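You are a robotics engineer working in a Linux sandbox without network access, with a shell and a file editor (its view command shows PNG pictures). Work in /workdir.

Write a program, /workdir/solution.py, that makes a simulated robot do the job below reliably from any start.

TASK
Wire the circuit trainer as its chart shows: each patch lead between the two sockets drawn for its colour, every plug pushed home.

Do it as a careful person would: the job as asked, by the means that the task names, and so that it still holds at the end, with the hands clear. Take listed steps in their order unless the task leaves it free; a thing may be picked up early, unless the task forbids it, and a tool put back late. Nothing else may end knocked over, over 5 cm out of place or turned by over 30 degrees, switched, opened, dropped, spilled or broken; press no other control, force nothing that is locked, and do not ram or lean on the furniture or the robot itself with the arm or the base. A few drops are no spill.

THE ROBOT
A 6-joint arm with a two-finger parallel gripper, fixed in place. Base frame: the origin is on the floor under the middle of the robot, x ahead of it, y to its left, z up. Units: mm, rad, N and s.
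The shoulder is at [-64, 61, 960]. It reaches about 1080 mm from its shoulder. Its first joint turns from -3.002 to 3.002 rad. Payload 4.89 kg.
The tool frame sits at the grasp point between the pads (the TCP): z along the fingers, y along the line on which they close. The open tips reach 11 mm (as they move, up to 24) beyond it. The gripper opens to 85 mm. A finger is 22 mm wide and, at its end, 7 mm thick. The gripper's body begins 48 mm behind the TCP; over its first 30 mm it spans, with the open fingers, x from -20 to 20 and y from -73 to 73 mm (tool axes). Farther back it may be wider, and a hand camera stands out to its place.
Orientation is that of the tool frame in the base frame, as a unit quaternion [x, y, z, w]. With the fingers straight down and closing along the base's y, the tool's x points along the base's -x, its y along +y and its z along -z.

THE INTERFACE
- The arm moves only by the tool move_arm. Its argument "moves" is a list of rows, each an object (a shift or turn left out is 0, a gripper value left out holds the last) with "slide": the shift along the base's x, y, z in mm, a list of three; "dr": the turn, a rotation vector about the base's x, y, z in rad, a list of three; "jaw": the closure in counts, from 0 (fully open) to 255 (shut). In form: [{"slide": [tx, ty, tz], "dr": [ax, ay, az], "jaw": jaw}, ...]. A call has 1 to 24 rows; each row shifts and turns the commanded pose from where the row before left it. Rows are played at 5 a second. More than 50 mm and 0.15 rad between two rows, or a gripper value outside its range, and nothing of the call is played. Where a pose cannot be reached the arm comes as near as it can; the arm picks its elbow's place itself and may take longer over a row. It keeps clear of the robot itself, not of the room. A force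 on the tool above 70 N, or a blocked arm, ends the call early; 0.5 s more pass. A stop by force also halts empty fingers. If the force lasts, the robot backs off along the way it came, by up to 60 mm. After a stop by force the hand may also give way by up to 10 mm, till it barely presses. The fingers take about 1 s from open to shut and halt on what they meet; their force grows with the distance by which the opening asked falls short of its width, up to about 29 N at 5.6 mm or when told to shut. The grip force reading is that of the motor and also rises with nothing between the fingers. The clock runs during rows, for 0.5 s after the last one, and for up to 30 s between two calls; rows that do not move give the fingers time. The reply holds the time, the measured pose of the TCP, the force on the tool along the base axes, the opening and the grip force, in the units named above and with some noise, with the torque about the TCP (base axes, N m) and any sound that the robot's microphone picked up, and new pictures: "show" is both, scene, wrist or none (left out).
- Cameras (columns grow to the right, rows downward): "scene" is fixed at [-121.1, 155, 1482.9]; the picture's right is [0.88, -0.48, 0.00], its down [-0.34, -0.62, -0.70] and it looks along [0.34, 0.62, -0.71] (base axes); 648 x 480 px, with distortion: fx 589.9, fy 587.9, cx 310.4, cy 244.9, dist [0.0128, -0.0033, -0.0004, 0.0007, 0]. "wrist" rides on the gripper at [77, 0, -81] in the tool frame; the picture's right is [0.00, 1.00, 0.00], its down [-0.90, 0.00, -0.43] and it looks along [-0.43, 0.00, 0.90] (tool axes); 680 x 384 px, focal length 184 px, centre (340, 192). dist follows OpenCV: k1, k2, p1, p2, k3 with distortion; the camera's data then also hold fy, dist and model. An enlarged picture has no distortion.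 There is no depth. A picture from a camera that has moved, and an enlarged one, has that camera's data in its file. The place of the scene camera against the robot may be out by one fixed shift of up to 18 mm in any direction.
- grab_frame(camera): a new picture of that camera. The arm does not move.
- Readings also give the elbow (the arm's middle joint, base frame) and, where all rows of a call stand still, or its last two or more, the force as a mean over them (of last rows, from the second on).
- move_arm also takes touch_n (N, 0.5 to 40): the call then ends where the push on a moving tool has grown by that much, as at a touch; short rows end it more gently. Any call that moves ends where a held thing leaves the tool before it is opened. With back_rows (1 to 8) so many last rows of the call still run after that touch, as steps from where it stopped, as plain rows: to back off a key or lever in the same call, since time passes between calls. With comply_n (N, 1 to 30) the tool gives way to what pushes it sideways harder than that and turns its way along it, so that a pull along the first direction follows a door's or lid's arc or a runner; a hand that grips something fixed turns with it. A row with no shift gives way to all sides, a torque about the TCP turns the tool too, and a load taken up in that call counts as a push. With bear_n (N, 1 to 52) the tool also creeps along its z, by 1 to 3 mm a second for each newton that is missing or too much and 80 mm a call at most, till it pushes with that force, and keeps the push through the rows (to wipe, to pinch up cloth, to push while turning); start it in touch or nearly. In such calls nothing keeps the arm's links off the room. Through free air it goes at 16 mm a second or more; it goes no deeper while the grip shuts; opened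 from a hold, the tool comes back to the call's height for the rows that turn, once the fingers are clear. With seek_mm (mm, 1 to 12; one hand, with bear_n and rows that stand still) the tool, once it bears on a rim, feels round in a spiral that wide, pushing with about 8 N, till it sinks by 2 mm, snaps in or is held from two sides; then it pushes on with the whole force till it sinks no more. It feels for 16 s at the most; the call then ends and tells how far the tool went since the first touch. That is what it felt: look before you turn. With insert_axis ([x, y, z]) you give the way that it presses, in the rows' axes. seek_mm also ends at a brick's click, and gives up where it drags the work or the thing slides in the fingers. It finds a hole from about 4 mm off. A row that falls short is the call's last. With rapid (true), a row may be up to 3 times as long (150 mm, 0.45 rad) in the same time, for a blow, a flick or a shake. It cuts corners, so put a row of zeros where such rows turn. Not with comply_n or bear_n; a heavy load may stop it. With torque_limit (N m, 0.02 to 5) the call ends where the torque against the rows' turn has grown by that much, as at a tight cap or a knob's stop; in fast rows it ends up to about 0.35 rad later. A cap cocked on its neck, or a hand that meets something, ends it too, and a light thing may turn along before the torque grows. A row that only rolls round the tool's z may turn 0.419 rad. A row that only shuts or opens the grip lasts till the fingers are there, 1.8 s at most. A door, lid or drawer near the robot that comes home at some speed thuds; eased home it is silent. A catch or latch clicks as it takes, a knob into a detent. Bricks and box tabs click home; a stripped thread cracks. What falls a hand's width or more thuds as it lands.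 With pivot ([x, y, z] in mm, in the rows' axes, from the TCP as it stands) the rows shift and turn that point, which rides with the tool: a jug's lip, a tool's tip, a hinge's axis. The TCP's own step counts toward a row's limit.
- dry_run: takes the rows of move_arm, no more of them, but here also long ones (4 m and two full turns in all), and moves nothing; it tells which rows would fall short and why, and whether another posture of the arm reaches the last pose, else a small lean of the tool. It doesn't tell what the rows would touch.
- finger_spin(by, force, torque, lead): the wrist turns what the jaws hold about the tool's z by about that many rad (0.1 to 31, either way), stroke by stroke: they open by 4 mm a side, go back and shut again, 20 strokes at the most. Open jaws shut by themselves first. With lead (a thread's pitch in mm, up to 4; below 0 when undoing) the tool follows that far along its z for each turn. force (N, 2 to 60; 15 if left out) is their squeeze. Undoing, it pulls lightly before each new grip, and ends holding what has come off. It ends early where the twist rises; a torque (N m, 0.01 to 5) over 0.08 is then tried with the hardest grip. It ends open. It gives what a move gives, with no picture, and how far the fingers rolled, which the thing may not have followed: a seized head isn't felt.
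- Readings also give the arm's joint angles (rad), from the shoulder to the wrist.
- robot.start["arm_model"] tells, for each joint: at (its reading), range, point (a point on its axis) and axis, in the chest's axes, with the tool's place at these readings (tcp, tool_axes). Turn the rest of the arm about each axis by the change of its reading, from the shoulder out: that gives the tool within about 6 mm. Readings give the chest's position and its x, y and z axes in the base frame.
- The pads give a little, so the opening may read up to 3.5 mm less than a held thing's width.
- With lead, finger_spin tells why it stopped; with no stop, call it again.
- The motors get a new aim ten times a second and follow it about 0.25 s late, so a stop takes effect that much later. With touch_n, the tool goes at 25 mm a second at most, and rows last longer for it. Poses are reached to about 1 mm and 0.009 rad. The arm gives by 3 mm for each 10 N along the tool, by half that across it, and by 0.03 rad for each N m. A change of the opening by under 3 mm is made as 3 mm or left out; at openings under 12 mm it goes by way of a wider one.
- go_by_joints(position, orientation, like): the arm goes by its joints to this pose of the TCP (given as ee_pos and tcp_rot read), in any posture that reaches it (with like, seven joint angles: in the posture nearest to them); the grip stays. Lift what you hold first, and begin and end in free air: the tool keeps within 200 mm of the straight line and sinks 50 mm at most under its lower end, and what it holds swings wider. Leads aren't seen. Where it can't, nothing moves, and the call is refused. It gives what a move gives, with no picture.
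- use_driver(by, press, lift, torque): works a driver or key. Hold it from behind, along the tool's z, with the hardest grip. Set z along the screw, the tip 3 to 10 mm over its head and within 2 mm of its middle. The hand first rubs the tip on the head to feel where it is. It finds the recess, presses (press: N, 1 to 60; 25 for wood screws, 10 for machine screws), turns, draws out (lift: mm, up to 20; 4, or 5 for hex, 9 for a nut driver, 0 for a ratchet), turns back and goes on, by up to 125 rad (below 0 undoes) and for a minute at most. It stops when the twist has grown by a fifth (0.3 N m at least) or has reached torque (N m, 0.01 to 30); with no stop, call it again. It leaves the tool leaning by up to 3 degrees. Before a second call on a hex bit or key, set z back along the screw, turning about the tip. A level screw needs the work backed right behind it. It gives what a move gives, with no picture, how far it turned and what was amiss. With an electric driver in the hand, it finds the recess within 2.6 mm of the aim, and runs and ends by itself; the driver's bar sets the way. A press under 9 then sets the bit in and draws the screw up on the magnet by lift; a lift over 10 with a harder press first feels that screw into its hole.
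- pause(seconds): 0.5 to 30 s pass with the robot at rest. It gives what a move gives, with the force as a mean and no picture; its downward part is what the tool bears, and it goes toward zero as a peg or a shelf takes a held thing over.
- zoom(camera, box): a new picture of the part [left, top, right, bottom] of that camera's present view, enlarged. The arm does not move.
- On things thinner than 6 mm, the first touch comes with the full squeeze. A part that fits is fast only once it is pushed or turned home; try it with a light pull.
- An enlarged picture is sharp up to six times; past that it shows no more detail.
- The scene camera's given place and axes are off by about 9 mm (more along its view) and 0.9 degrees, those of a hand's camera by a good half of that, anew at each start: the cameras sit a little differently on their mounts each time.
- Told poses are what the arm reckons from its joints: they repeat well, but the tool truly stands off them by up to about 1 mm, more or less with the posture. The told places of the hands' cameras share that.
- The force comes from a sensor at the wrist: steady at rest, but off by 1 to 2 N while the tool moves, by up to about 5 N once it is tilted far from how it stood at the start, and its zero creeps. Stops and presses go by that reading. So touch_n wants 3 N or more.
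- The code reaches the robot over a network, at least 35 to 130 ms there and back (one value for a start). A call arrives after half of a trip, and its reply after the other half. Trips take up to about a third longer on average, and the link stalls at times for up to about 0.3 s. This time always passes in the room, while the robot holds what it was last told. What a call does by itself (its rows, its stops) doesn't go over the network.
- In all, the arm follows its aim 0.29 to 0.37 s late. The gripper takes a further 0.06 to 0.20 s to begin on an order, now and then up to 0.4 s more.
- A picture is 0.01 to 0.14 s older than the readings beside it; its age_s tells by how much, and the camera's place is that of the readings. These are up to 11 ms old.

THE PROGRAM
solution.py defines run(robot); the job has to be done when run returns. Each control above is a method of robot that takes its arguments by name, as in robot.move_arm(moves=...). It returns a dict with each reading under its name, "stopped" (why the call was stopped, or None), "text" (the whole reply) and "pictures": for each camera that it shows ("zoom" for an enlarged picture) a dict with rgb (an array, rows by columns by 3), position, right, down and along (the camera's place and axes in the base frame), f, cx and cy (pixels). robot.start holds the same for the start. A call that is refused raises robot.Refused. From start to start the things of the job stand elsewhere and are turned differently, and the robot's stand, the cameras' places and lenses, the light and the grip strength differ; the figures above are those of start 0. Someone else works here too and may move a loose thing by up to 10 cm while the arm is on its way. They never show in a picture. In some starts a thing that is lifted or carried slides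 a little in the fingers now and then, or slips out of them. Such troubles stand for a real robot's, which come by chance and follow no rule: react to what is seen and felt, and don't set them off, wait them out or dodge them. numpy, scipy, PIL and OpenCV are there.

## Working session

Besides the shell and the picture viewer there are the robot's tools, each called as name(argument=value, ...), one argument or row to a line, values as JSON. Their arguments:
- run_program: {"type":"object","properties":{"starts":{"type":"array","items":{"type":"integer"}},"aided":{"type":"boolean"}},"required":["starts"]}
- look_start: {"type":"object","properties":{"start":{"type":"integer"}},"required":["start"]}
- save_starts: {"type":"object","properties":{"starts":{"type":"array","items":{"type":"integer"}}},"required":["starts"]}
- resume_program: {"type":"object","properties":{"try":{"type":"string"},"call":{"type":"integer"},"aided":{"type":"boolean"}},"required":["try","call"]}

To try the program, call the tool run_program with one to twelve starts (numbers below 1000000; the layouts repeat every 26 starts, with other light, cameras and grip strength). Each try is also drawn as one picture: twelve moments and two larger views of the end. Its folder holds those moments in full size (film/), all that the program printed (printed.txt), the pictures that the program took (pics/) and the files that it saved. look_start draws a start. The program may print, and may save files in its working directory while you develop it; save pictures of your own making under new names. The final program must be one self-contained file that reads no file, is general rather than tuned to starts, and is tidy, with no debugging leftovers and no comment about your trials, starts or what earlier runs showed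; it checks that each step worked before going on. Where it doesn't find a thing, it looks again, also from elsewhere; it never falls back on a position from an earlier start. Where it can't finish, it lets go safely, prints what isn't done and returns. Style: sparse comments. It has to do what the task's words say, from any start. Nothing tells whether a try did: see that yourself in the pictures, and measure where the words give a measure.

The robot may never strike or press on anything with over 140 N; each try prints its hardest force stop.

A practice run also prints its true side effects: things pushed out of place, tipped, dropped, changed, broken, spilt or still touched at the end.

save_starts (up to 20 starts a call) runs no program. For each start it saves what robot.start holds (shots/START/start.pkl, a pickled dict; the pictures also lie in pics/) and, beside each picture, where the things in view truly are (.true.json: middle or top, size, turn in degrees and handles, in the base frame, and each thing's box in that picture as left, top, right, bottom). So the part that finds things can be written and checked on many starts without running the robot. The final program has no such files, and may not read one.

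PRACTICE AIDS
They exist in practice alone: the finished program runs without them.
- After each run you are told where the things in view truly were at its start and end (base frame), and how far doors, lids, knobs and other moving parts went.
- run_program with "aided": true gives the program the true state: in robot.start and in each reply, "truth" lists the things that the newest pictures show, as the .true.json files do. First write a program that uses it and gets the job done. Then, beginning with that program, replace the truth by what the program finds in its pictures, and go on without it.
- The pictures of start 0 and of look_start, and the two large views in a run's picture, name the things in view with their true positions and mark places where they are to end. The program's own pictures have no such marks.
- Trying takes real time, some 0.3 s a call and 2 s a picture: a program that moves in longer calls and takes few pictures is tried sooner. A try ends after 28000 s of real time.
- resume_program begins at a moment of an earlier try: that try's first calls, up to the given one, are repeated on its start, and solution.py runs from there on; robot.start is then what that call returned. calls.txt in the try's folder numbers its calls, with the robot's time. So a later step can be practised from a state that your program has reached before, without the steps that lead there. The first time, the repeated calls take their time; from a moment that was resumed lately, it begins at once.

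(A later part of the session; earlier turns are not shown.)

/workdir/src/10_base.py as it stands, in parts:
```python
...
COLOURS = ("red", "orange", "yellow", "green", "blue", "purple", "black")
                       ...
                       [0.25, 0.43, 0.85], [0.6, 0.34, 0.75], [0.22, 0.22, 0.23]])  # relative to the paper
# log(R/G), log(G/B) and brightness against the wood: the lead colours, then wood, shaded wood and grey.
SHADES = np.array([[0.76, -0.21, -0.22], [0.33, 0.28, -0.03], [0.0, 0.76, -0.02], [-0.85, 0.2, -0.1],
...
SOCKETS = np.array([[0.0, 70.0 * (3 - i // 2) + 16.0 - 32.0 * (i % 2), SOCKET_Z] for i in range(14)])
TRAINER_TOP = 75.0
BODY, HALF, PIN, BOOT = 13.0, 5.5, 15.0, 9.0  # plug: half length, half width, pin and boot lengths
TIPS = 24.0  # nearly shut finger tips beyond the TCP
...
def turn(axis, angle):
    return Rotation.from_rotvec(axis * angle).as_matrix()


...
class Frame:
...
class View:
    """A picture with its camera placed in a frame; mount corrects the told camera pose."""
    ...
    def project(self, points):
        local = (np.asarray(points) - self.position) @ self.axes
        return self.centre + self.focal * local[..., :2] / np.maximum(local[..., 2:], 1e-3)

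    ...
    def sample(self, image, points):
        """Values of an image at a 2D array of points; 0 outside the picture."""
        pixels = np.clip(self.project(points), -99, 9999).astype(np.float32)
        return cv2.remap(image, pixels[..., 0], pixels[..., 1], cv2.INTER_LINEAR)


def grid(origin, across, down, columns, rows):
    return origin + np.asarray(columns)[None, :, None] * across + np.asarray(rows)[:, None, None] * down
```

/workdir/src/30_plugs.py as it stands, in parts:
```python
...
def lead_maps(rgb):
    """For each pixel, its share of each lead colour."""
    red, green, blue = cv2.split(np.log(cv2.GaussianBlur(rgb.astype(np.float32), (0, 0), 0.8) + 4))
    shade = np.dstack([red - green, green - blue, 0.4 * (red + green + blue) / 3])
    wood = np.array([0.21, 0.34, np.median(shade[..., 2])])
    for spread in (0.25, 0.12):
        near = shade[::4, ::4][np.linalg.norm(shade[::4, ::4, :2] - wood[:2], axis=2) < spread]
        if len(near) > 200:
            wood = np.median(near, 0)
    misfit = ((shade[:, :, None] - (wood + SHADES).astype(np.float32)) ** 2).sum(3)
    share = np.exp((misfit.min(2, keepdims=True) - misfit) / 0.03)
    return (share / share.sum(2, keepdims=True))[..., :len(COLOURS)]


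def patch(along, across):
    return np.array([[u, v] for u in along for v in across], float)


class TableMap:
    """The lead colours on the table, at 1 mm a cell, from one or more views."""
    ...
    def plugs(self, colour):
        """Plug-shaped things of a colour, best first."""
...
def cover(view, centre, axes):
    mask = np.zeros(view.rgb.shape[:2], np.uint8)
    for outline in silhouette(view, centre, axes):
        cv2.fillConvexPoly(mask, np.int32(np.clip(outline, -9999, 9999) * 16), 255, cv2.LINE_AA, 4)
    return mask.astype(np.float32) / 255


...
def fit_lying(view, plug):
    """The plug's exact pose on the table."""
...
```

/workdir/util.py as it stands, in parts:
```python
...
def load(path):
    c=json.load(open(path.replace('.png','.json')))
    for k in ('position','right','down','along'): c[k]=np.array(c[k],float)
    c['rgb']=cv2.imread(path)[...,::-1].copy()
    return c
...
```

```bash
cd /workdir && cat util.py mont.py explib.py t_plug.py t_col.py; ls runs runs/008* | head -80
```

```text
import numpy as np, cv2, json, pickle
from scipy.spatial.transform import Rotation as Rot
def load(path):
    c=json.load(open(path.replace('.png','.json')))
    for k in ('position','right','down','along'): c[k]=np.array(c[k],float)
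    c['rgb']=cv2.imread(path)[...,::-1].copy()
    return c
def ray(c,u,v):
    K=np.array([[c['f'],0,c['cx']],[0,c.get('fy',c['f']),c['cy']],[0,0,1]])
    d=np.array(c.get('dist',[0]*5),float)
    x,y=cv2.undistortPoints(np.array([[[u,v]]],float),K,d)[0,0]
    return x*c['right']+y*c['down']+c['along']
def onz(c,u,v,z):
    r=ray(c,u,v); return c['position']+r*(z-c['position'][2])/r[2]
def proj(c,P):
    P=np.asarray(P,float)-c['position']
    z=P@c['along']; x=P@c['right']/z; y=P@c['down']/z
    if 'dist' in c:
        k1,k2,p1,p2,k3=c['dist']; r=x*x+y*y; g=1+k1*r+k2*r*r+k3*r**3
        x,y=x*g+2*p1*x*y+p2*(r+2*x*x),y*g+p1*(r+2*y*y)+2*p2*x*y
    return np.stack([c['cx']+c['f']*x,c['cy']+c.get('fy',c['f'])*y],-1)
def rect(c,o,a,b,ra,rb,s):
    A,B=np.meshgrid(np.arange(ra[0],ra[1],1/s),np.arange(rb[0],rb[1],1/s))
    uv=proj(c,o+A[...,None]*a+B[...,None]*b).astype(np.float32)
    return cv2.remap(c['rgb'],uv[...,0],uv[...,1],cv2.INTER_CUBIC)
def fix(c,m):
    c=dict(c); A=np.column_stack([c['right'],c['down'],c['along']])
    c['position']=c['position']+A@m[:3]; B=A@Rot.from_rotvec(m[3:]).as_matrix()
    c['right'],c['down'],c['along']=B.T
    return c
import sys,cv2,numpy as np,os
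out=sys.argv[1]; cols=int(sys.argv[2]); fs=sys.argv[3:]
ims=[cv2.imread(f) for f in fs]
h=max(i.shape[0] for i in ims); w=max(i.shape[1] for i in ims)
g=[]
for f,i in zip(fs,ims):
    a=np.zeros((h,w,3),np.uint8); a[:i.shape[0],:i.shape[1]]=i
    cv2.putText(a,os.path.basename(f)[:-4],(4,16),0,0.55,(255,0,255),2); g.append(a)
while len(g)%cols: g.append(np.zeros((h,w,3),np.uint8))
cv2.imwrite(out,np.vstack([np.hstack(g[k:k+cols]) for k in range(0,len(g),cols)]))
import numpy as np, time, pickle
from scipy.spatial.transform import Rotation as Rot
up=np.array([0,0,1.])
def frame(n, tilt=0, yaw=0):
    x=Rot.from_rotvec([0,0,yaw]).apply([n[0],n[1],0.]); x/=np.linalg.norm(x); z=np.array([0,0,-1.]); y=np.cross(z,x)
    R=np.column_stack([x,y,z])
    return R@Rot.from_rotvec([0,-tilt,0]).as_matrix()
class A:
    def __init__(s,robot):
        s.robot=robot; s.r=robot.start; s.sync()
    def sync(s):
        s.p=np.array(s.r['ee_pos']); s.R=Rot.from_quat(s.r['tcp_rot'])
    def say(s,tag=''):
        r=s.r
        extra=[l for l in r['text'].split('\n') if not any(l.startswith(k) for k in ('time_s','ee_pos','tcp_rot','force','torque','width','grasp','joint','elbow','chest'))]
        e=np.array(r['ee_pos'])-s.p; w=(Rot.from_quat(r['tcp_rot'])*s.R.inv()).as_rotvec()
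        print(tag,r['time_s'],r['ee_pos'],'err',e.round(1),w.round(3),'F',r['force'],'T',r['torque'],'w',r['width'],r['grasp_force'],r['stopped'],extra)
    def go(s,p=None,R=None,jaw=None,show=None,step=40,still=0,tag='',**kw):
        p=s.p if p is None else np.array(p,float); R=s.R if R is None else Rot.from_matrix(R)
        d=p-s.p; w=(R*s.R.inv()).as_rotvec()
        n=int(max(1,np.ceil(np.linalg.norm(d)/step),np.ceil(np.linalg.norm(w)/0.13)))
        row={'slide':(d/n).tolist(),'dr':(w/n).tolist()}
        if jaw is not None: row['jaw']=jaw
        rows=[row]*n+[{'slide':[0,0,0]}]*still
        while rows:
            k=dict(kw)
            if show and len(rows)<=24: k['show']=show
            s.r=s.robot.move_arm(moves=rows[:24],**k); rows=rows[24:]
            if s.r['stopped']: break
        s.p,s.R=p,R
        s.say(tag)
        if s.r['stopped'] or 'bear_n' in kw: s.sync()
        return s.r
import pickle,glob,json,re,time
exec(open('src/10_base.py').read()+open('src/20_trainer.py').read()+open('src/30_plugs.py').read())
np.set_printoptions(precision=2,suppress=True,linewidth=200)
PAL=np.array([[255,0,0],[255,128,0],[255,255,0],[0,200,0],[0,80,255],[170,0,255],[0,0,0]])
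L=[];E=[];E2=[];SH={c:[] for c in COLOURS}
for f in sorted(glob.glob('runs/00[78]_start*')):
    d=pickle.load(open(f+'/data.pkl','rb')); fr=Frame(*d['frame'])
    n=int(f.split('start')[1])
    tr=json.load(open(f'shots/{n}/pics/000_scene.true.json'))['things']
    t=time.time()
    V={k:View(p,fr,d['mount']) for k,p in d['keep'].items()}
    m=TableMap([V['left'],V['right']],(-330,-460),(60,460))
    P={c:m.plugs(c) for c in COLOURS}
    print(n,round(time.time()-t,1),*[f'{c}{np.array([p.score for p in P[c]])}' for c in COLOURS])
    im=(m.shares@PAL+m.bare[...,None]*200).clip(0,255).astype(np.uint8)
    for c in COLOURS:
        for p in P[c][:2]:
            a=p.centre[:2]-m.low; cv2.line(im,tuple(a.astype(int)),tuple((a+28*ahead(p.heading)[:2]).astype(int)),(255,255,255),1)
    L.append(np.rot90(im)[:,::-1])
    for q in tr:
        if 'plug' in q['name']:
            a=np.radians(q['yaw']+90); p=fr.from_base(np.array(q['centre'])-7.5*ahead(a)); c=q['name'].split()[0]
            b=min(P[c][:2],key=lambda b:np.linalg.norm(b.centre-p))
            E.append([*((b.centre-p)@turn(Z,b.heading))[:2],np.degrees(wrap(b.heading+fr.yaw-a))])
            for k in ('lowz','lowz2','lowz3'):
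                uv=V[k].project(p)
                if 60<uv[0]<620 and 70<uv[1]<300:
                    g=fit_lying(V[k],b); E2.append([*((g.centre-p)@turn(Z,g.heading))[:2],np.degrees(wrap(g.heading+fr.yaw-a)),g.score])
                    if np.abs(E2[-1][:3]).max()>2.5 or g.score<0.6: print('   ',c,k,np.array(E2[-1]))
E=np.array(E);E2=np.array(E2);print(E.mean(0),E.std(0),abs(E).max(0));print(len(E2),E2.mean(0),E2.std(0))
cv2.imwrite('view/a.png',np.vstack([np.hstack(L[k:k+2]) for k in (0,4,8)])[...,::-1])
import pickle,glob,json,re
src=open('src/10_base.py').read()+open('src/20_trainer.py').read()
src=src.replace("    sockets, ends = linear","    INK.append(inks)\n    sockets, ends = linear")
INK=[]
exec(src)
np.set_printoptions(precision=2,suppress=True,linewidth=200)
for f in sorted(glob.glob('runs/00[78]_start*')):
    d=pickle.load(open(f+'/data.pkl','rb')); fr=Frame(*d['frame'])
    print(f,read_chart(View(d['keep']['chart'],fr,d['mount'])), read_chart(View(d['keep']['chart0'],fr,d['mount'])) is not None)
    n=int(f.split('start')[1])
    tr=json.load(open(f'shots/{n}/pics/000_scene.true.json'))['things']
    out={}
    for k in ('left','right'):
        v=View(d['keep'][k],fr,d['mount'])
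        im=np.log(cv2.GaussianBlur(v.rgb.astype(np.float32),(0,0),1)+4)
        T=v.sample(im,grid(0.,X,Y,np.arange(-270,-30,3),np.arange(0,300,3)*(1 if k=='left' else -1))).reshape(-1,3)
        w=np.median(T,0); out['wood'+k[0]]=np.r_[w[0]-w[1],w[1]-w[2],w[1]]
        for q in tr:
            if 'plug' in q['name']:
                a=np.radians(q['yaw']+90); p=fr.from_base(np.array(q['centre'])-7.5*ahead(a))
                if (p[1]>0)==(k=='left'):
                    c=v.sample(im,p[None,None])[0,0]-w
                    out[q['name'].split()[0]]=np.r_[c[0]-c[1],c[1]-c[2],c[0]]
    print('   ',*[f'{k}{out[k]}' for k in sorted(out)])
print(np.median(np.array(INK),0).T); print(np.std(np.array(INK),0).T)
runs:
002_start1
004_start0
005_start0
006_start0
007_start0
007_start23
007_start8
008_start13
008_start15
008_start17
008_start20
008_start21
008_start22
008_start3
008_start9

runs/008_start13:
calls.txt
data.pkl
film
film.png
pics
printed.txt
solution.py

runs/008_start15:
calls.txt
data.pkl
film
film.png
pics
printed.txt
solution.py

runs/008_start17:
calls.txt
data.pkl
film
film.png
pics
printed.txt
solution.py

runs/008_start20:
calls.txt
data.pkl
film
film.png
pics
printed.txt
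solution.py

runs/008_start21:
calls.txt
data.pkl
film
film.png
pics
printed.txt
solution.py

runs/008_start22:
calls.txt
data.pkl
film
film.png
pics
printed.txt
solution.py

runs/008_start3:
calls.txt
data.pkl
film
film.png
pics
printed.txt
solution.py
```

```bash
cd /workdir && cat > t_show.py <<'EOF'
import pickle,sys
exec(open('src/10_base.py').read())
L=[]
for f in ('runs/008_start13','runs/008_start21'):
    d=pickle.load(open(f+'/data.pkl','rb'))
    print({k:v['rgb'].shape for k,v in d['keep'].items()})
    L.append(np.hstack([cv2.resize(d['keep'][k]['rgb'],(680,384)) for k in ('all','left')]))
    if f.endswith('13'): L.append(np.hstack([cv2.resize(d['keep'][k]['rgb'],(680,384)) for k in ('low','lowz')]))
cv2.imwrite('view/a.png',np.vstack(L)[...,::-1])
EOF
python3 t_show.py
```

```text
{'chart0': (384, 680, 3), 'chart': (384, 680, 3), 'all': (384, 680, 3), 'left': (384, 680, 3), 'right': (384, 680, 3), 'low': (384, 680, 3), 'lowz': (384, 680, 3), 'lowz2': (384, 680, 3), 'lowz3': (384, 680, 3)}
{'chart0': (384, 680, 3), 'chart': (384, 680, 3), 'all': (384, 680, 3), 'left': (384, 680, 3), 'right': (384, 680, 3), 'low': (384, 680, 3), 'lowz': (384, 680, 3), 'lowz2': (384, 680, 3), 'lowz3': (384, 680, 3)}
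```

View /workdir/view/a.png

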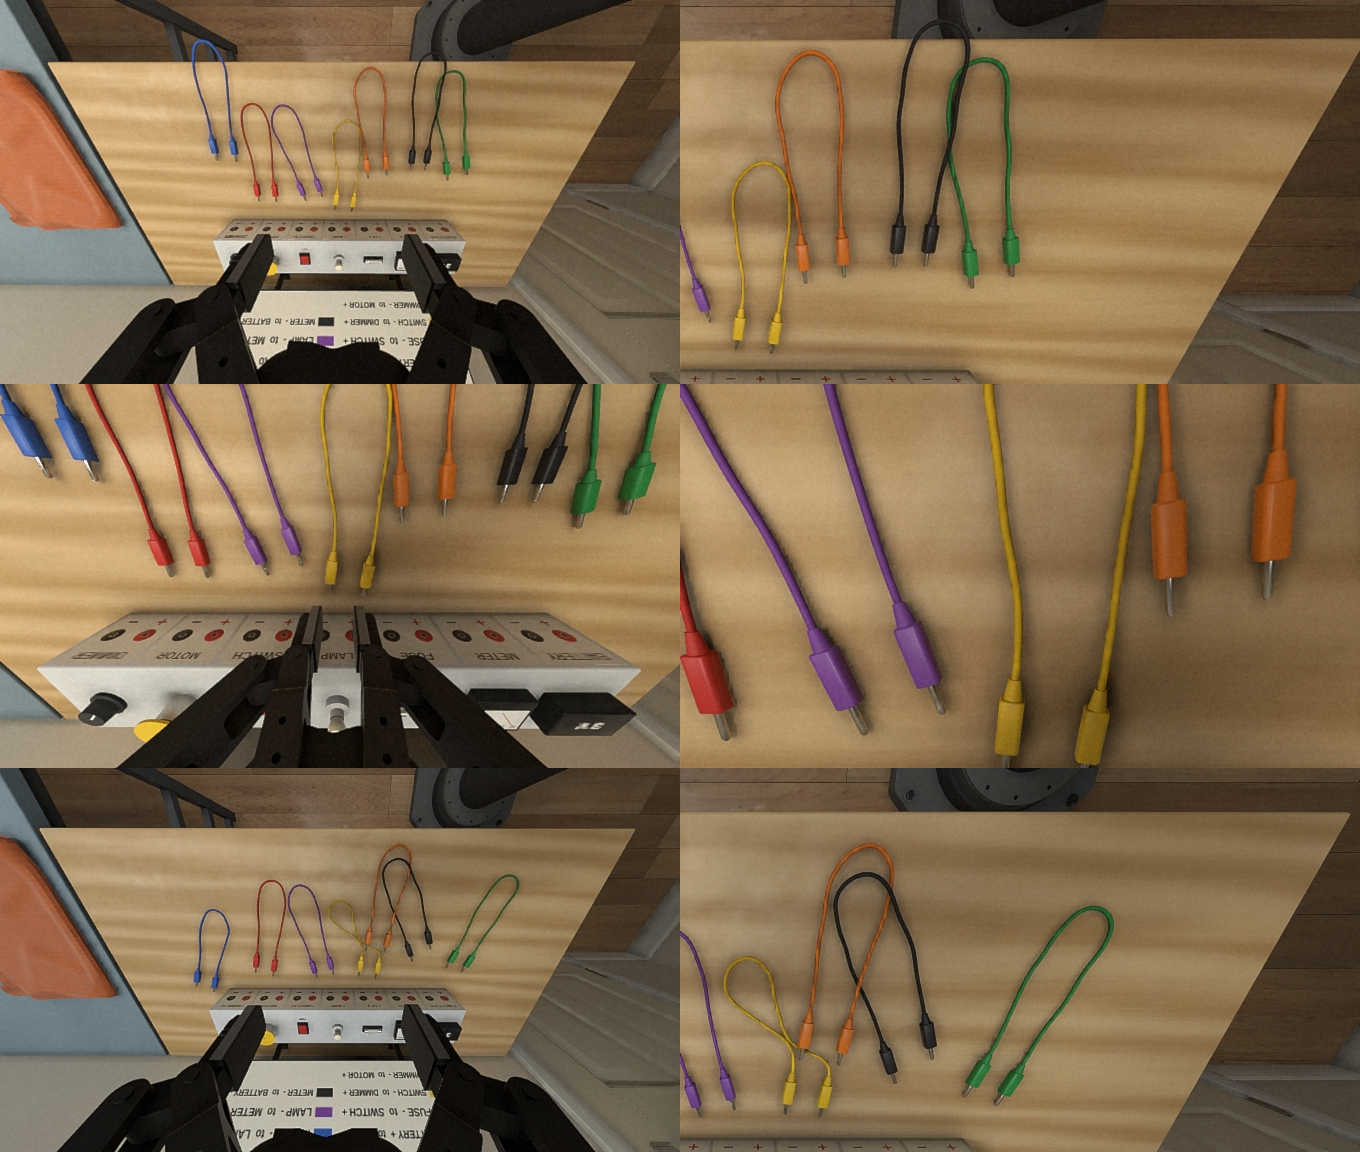

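```bash
cd /workdir && cat > t_black.py <<'EOF'
import pickle,glob,json,re,time
exec(open('src/10_base.py').read()+open('src/20_trainer.py').read()+open('src/30_plugs.py').read())
np.set_printoptions(precision=2,suppress=True,linewidth=200)
def shade_of(rgb):
    red, green, blue = cv2.split(np.log(cv2.GaussianBlur(rgb.astype(np.float32), (0, 0), 0.8) + 4))
    shade = np.dstack([red - green, green - blue, 0.4 * (red + green + blue) / 3])
    wood = np.array([0.21, 0.34, np.median(shade[..., 2])])
    for spread in (0.25, 0.12):
        near = shade[::4, ::4][np.linalg.norm(shade[::4, ::4, :2] - wood[:2], axis=2) < spread]
        if len(near) > 200:
            wood = np.median(near, 0)
    return (shade-wood).astype(np.float32),wood
S={c:[] for c in COLOURS+('wood',)}
for f in sorted(glob.glob('runs/00[78]_start*')):
    d=pickle.load(open(f+'/data.pkl','rb')); fr=Frame(*d['frame'])
    V={k:View(p,fr,d['mount']) for k,p in d['keep'].items()}
    m=TableMap([V['left'],V['right']],(-295,-460),(60,460))
    P={c:m.plugs(c)[:2] for c in COLOURS}
    for k in ('left','right','lowz','lowz2','lowz3'):
        v=V[k]; sh,w=shade_of(v.rgb); any_=np.zeros(sh.shape[:2],np.uint8)
        for c in COLOURS:
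            for p in P[c]:
                uv=v.project(p.centre)
                if 40<uv[0]<640 and 40<uv[1]<340 and p.score>0.5:
                    g=fit_lying(v,p) if c!='black' else p
                    mk=cv2.erode((cover(v,g.centre,turn(Z,g.heading))>0.5).astype(np.uint8),np.ones((5,5)))>0
                    a=sh[mk]; 
                    if len(a): S[c].append(a[np.random.choice(len(a),100)])
        lm=lead_maps(v.rgb).sum(2)
        T=v.sample(sh,grid(0.,X,Y,np.arange(-270,-10,3),np.arange(-400,400,3)))
        L=v.sample(cv2.dilate(lm,np.ones((3,3)))+1e-3,grid(0.,X,Y,np.arange(-270,-10,3),np.arange(-400,400,3)))
        a=T[(L>0)&(L<0.5)]; S['wood'].append(a[np.random.choice(len(a),600)])
import matplotlib; matplotlib.use('Agg'); import matplotlib.pyplot as plt
fig,ax=plt.subplots(1,3,figsize=(15,5))
for c in S:
    a=np.concatenate(S[c]); print(c,np.percentile(a,[5,50,95],axis=0).T.ravel())
    col={'wood':'tan'}.get(c,c)
    for x,(i,j) in zip(ax,((0,1),(0,2),(1,2))): x.scatter(a[:,i],a[:,j],s=1,c=col)
plt.tight_layout(); plt.savefig('view/a.png',dpi=80)
EOF
python3 t_black.py
```

```text
Traceback (most recent call last):
  File "/workdir/t_black.py", line 33, in <module>
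    import matplotlib; matplotlib.use('Agg'); import matplotlib.pyplot as plt
    ^^^^^^^^^^^^^^^^^
ModuleNotFoundError: No module named 'matplotlib'
```

View /workdir/view/a.png

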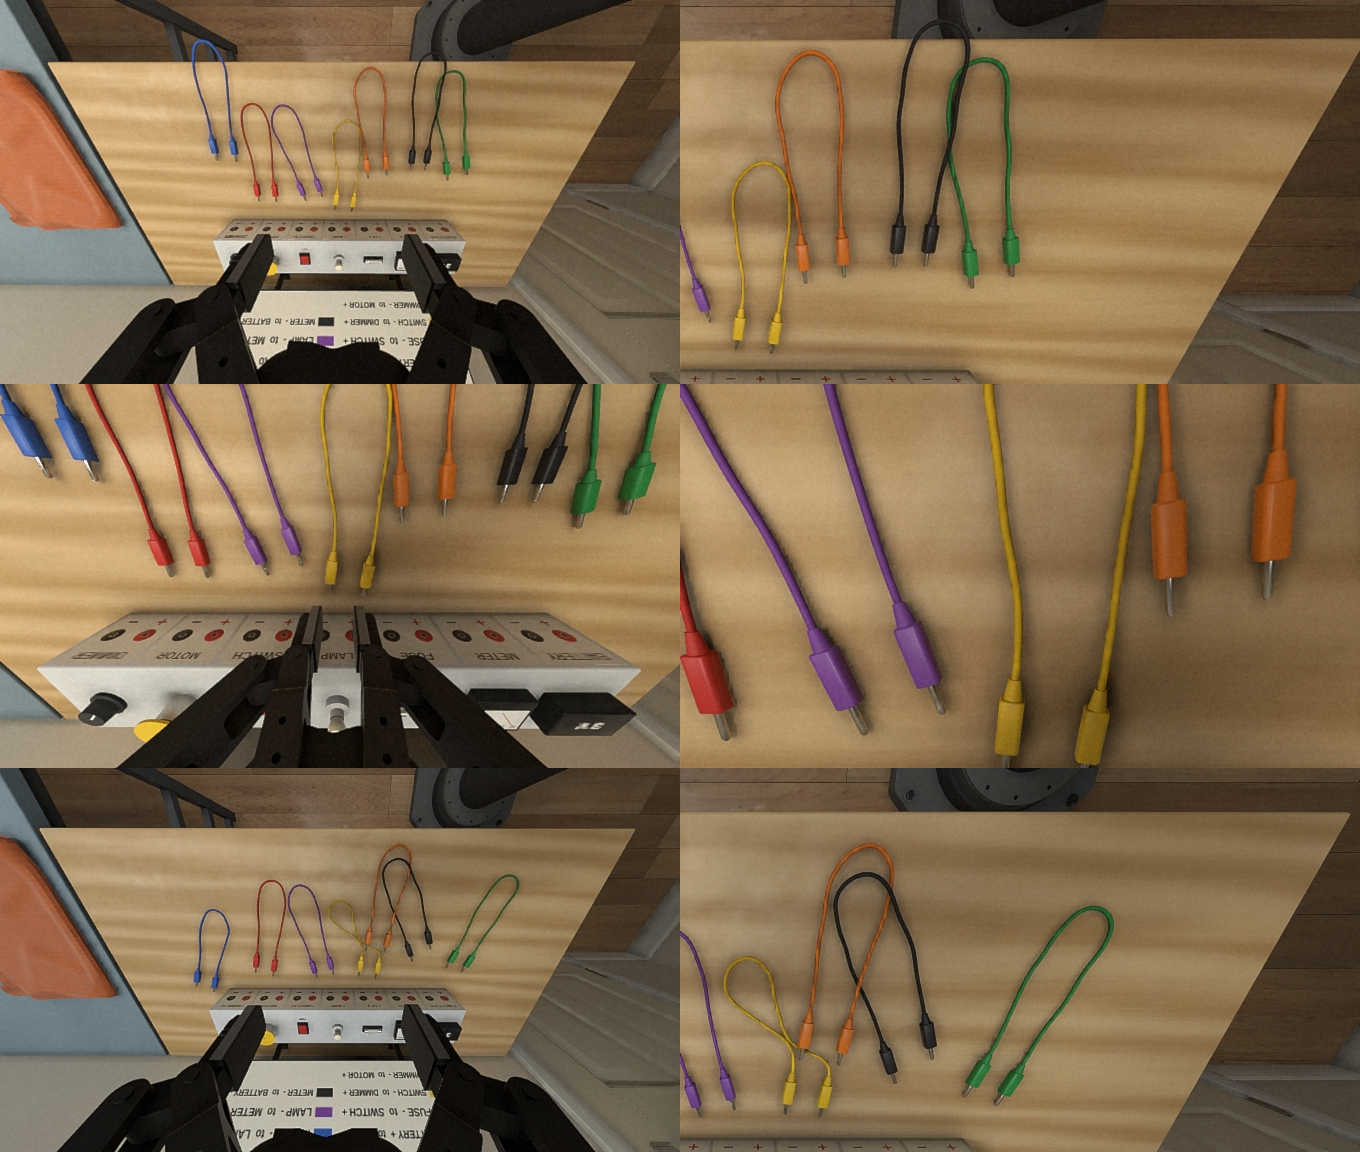

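```bash
cd /workdir && python3 - <<'EOF'
s=open('t_black.py').read()
s=s[:s.index('import matplotlib')]+'''
PAL=dict(zip(COLOURS+('wood',),[(255,0,0),(255,128,0),(220,220,0),(0,200,0),(0,80,255),(170,0,255),(0,0,0),(150,150,150)]))
im=np.full((440,1320,3),255,np.uint8)
for k in range(3):
    for t in np.arange(-1,1.01,0.25):
        cv2.line(im,(k*440+int(220+t*190),0),(k*440+int(220+t*190),440),(230,230,230) if t else (180,180,255)); cv2.line(im,(k*440,int(220+t*190)),(k*440+440,int(220+t*190)),(230,230,230) if t else (180,180,255))
for c in list(S)[::-1]:
    a=np.concatenate(S[c]); print(c,np.percentile(a,[5,50,95],axis=0).T.ravel())
    for k,(i,j) in enumerate(((0,1),(0,2),(1,2))):
        im[np.clip(220-a[:,j]*190,0,439).astype(int),k*440+np.clip(220+a[:,i]*190,0,439).astype(int)]=PAL[c]
cv2.imwrite('view/a.png',im[...,::-1])
'''
open('t_black.py','w').write(s)
EOF
python3 t_black.py
```

```text
wood [-0.04 -0.    0.04 -0.06  0.    0.07 -0.16  0.    0.1 ]
black [-0.19 -0.15  0.   -0.33 -0.29 -0.04 -0.57 -0.4  -0.15]
purple [ 0.15  0.27  0.36 -1.02 -0.92 -0.73 -0.28 -0.1   0.04]
blue [-0.69 -0.55 -0.22 -0.91 -0.83 -0.59 -0.41 -0.16 -0.06]
green [-1.11 -0.95 -0.62  0.16  0.31  0.42 -0.39 -0.24 -0.12]
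yellow [-0.02  0.01  0.09  0.54  0.86  1.24 -0.26 -0.04  0.05]
orange [ 0.3   0.39  0.5   0.2   0.51  0.92 -0.33 -0.11  0.03]
red [ 0.61  0.85  1.02 -0.25 -0.19  0.02 -0.44 -0.23 -0.13]
```

View /workdir/view/a.png

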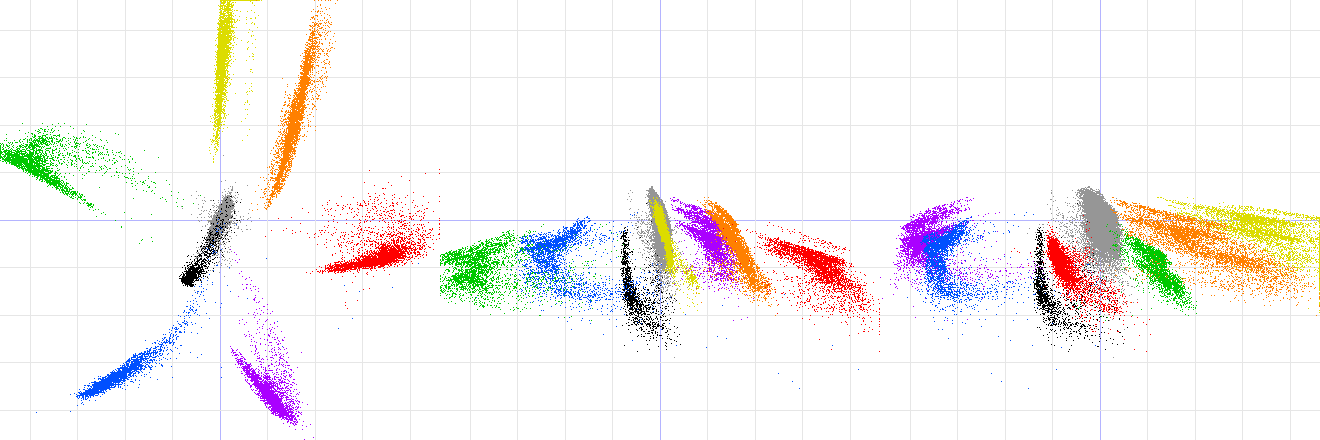

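```bash
cd /workdir && python3 - <<'EOF'
s=open('src/10_base.py').read()
a=s.index('# log(R/G)'); b=s.index('PARTS =')
s=s[:a]+'''# log(R/G), log(G/B) and brightness against the wood, in three lights: the lead colours, then the background.
SHADES = np.array([[[0.65, -0.22, -0.1], [0.85, -0.2, -0.22], [0.8, 0.0, -0.4]],
                   [[0.32, 0.25, 0.0], [0.39, 0.52, -0.11], [0.48, 0.9, -0.3]],
                   [[0.0, 0.62, 0.03], [0.02, 0.9, -0.06], [0.04, 1.25, -0.2]],
                   [[-0.7, 0.1, -0.12], [-0.95, 0.3, -0.22], [-0.7, 0.38, -0.38]],
                   [[-0.45, -0.75, -0.05], [-0.6, -0.85, -0.17], [-0.35, -0.65, -0.36]],
                   [[0.13, -0.75, 0.0], [0.27, -0.92, -0.1], [0.28, -0.62, -0.33]],
                   [[-0.16, -0.31, -0.24], [-0.13, -0.25, -0.45], [-0.02, -0.08, -0.58]],
                   [[0.0, 0.0, 0.05], [0.04, 0.08, -0.22], [-0.17, -0.28, 0.12]]])
'''+s[b:]
s=s.replace('TRAINER_TOP = 75.0\n','TRAINER_TOP, TRAINER_SIDE = 75.0, 250.0\nTABLE_LOW, TABLE_HIGH = (-298, -470), (90, 470)\n')
open('src/10_base.py','w').write(s)
s=open('src/30_plugs.py').read()
a=s.index('    misfit = ((shade'); b=s.index('def patch')
s=s[:a]+'''    shade = (shade - wood).astype(np.float32)
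    misfit = np.dstack([np.min([((shade - s) ** 2).sum(2) for s in lights], 0) for lights in np.float32(SHADES)])
    share = np.exp((misfit.min(2, keepdims=True) - misfit) / 0.03)
    return (share / share.sum(2, keepdims=True))[..., :len(COLOURS)]


'''+s[b:]
open('src/30_plugs.py','w').write(s)
s=open('t_plug.py').read().replace('(-330,-460),(60,460)','TABLE_LOW,TABLE_HIGH').replace('(0,4,8)','(0,4)')
open('t_plug.py','w').write(s)
EOF
python3 t_plug.py
```

```text
0 0.9 red[1.   1.   0.39] orange[0.97 0.95] yellow[0.99 0.98 0.32 0.31] green[0.99 0.94 0.35] blue[0.98 0.98 0.37 0.34] purple[0.98 0.98 0.41 0.37] black[0.84 0.81]
23 0.9 red[1.   1.   0.33] orange[0.98 0.98 0.35] yellow[0.99 0.99 0.38 0.34] green[0.97 0.94 0.37 0.34] blue[0.99 0.99 0.32] purple[0.98 0.98 0.38 0.34] black[0.86 0.78]
    green lowz2 [0.03 1.67 3.16 0.69]
8 0.9 red[1.   0.99] orange[0.97 0.97] yellow[1.   1.   0.37 0.36] green[1.   0.99 0.38 0.31] blue[0.98 0.98 0.47 0.43] purple[1.   0.98 0.38 0.32] black[0.92 0.92]
13 0.8 red[0.99 0.99 0.31] orange[0.96 0.96] yellow[0.98 0.98 0.4  0.37] green[1.   1.   0.43 0.38] blue[1.   1.   0.39 0.38] purple[1.   0.99 0.36 0.35] black[0.91 0.9 ]
15 0.8 red[0.99 0.98] orange[0.98 0.94] yellow[0.99 0.97 0.47 0.33] green[1.   0.99 0.37] blue[0.98 0.98 0.49 0.41] purple[0.99 0.98 0.39 0.34] black[0.81 0.79]
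17 0.8 red[0.99 0.99] orange[0.97 0.97 0.34] yellow[0.98 0.98 0.31] green[1.   0.99 0.34 0.31] blue[0.98 0.96 0.42 0.35] purple[0.99 0.96 0.34 0.3 ] black[0.79 0.75]
20 0.8 red[1.   0.99] orange[0.97 0.96 0.54 0.4  0.33] yellow[0.98 0.98 0.34 0.3 ] green[1.   1.   0.33] blue[0.99 0.98 0.46 0.41] purple[0.99 0.99 0.35 0.34] black[0.83 0.78]
21 0.8 red[0.99 0.99 0.35] orange[0.98 0.93] yellow[1.   1.   0.48 0.4  0.32] green[0.99 0.99 0.36 0.3 ] blue[1.   0.99 0.52 0.51] purple[0.99 0.99 0.41 0.34] black[0.88 0.85]
22 0.9 red[0.99 0.99] orange[0.98 0.98 0.34] yellow[0.99 0.98] green[0.99 0.97 0.39 0.39] blue[0.99 0.99 0.37 0.36] purple[1.   1.   0.54 0.43 0.38] black[0.9 0.9]
3 0.8 red[1.   0.99 0.32] orange[0.98 0.97 0.34] yellow[0.99 0.96] green[1.   0.99] blue[1.   1.   0.31] purple[0.99 0.96 0.33] black[0.83 0.82]
9 0.9 red[0.99 0.99 0.6  0.31] orange[0.98 0.98 0.39 0.33] yellow[0.99 0.97] green[0.98 0.98] blue[0.99 0.98 0.37] purple[0.98 0.97 0.67 0.58] black[0.85 0.8 ]
[0.96 0.06 0.11] [1.16 1.15 1.92] [3.88 3.53 5.06]
85 [-0.08  0.09  0.07  0.82] [0.48 0.78 0.89 0.06]
```

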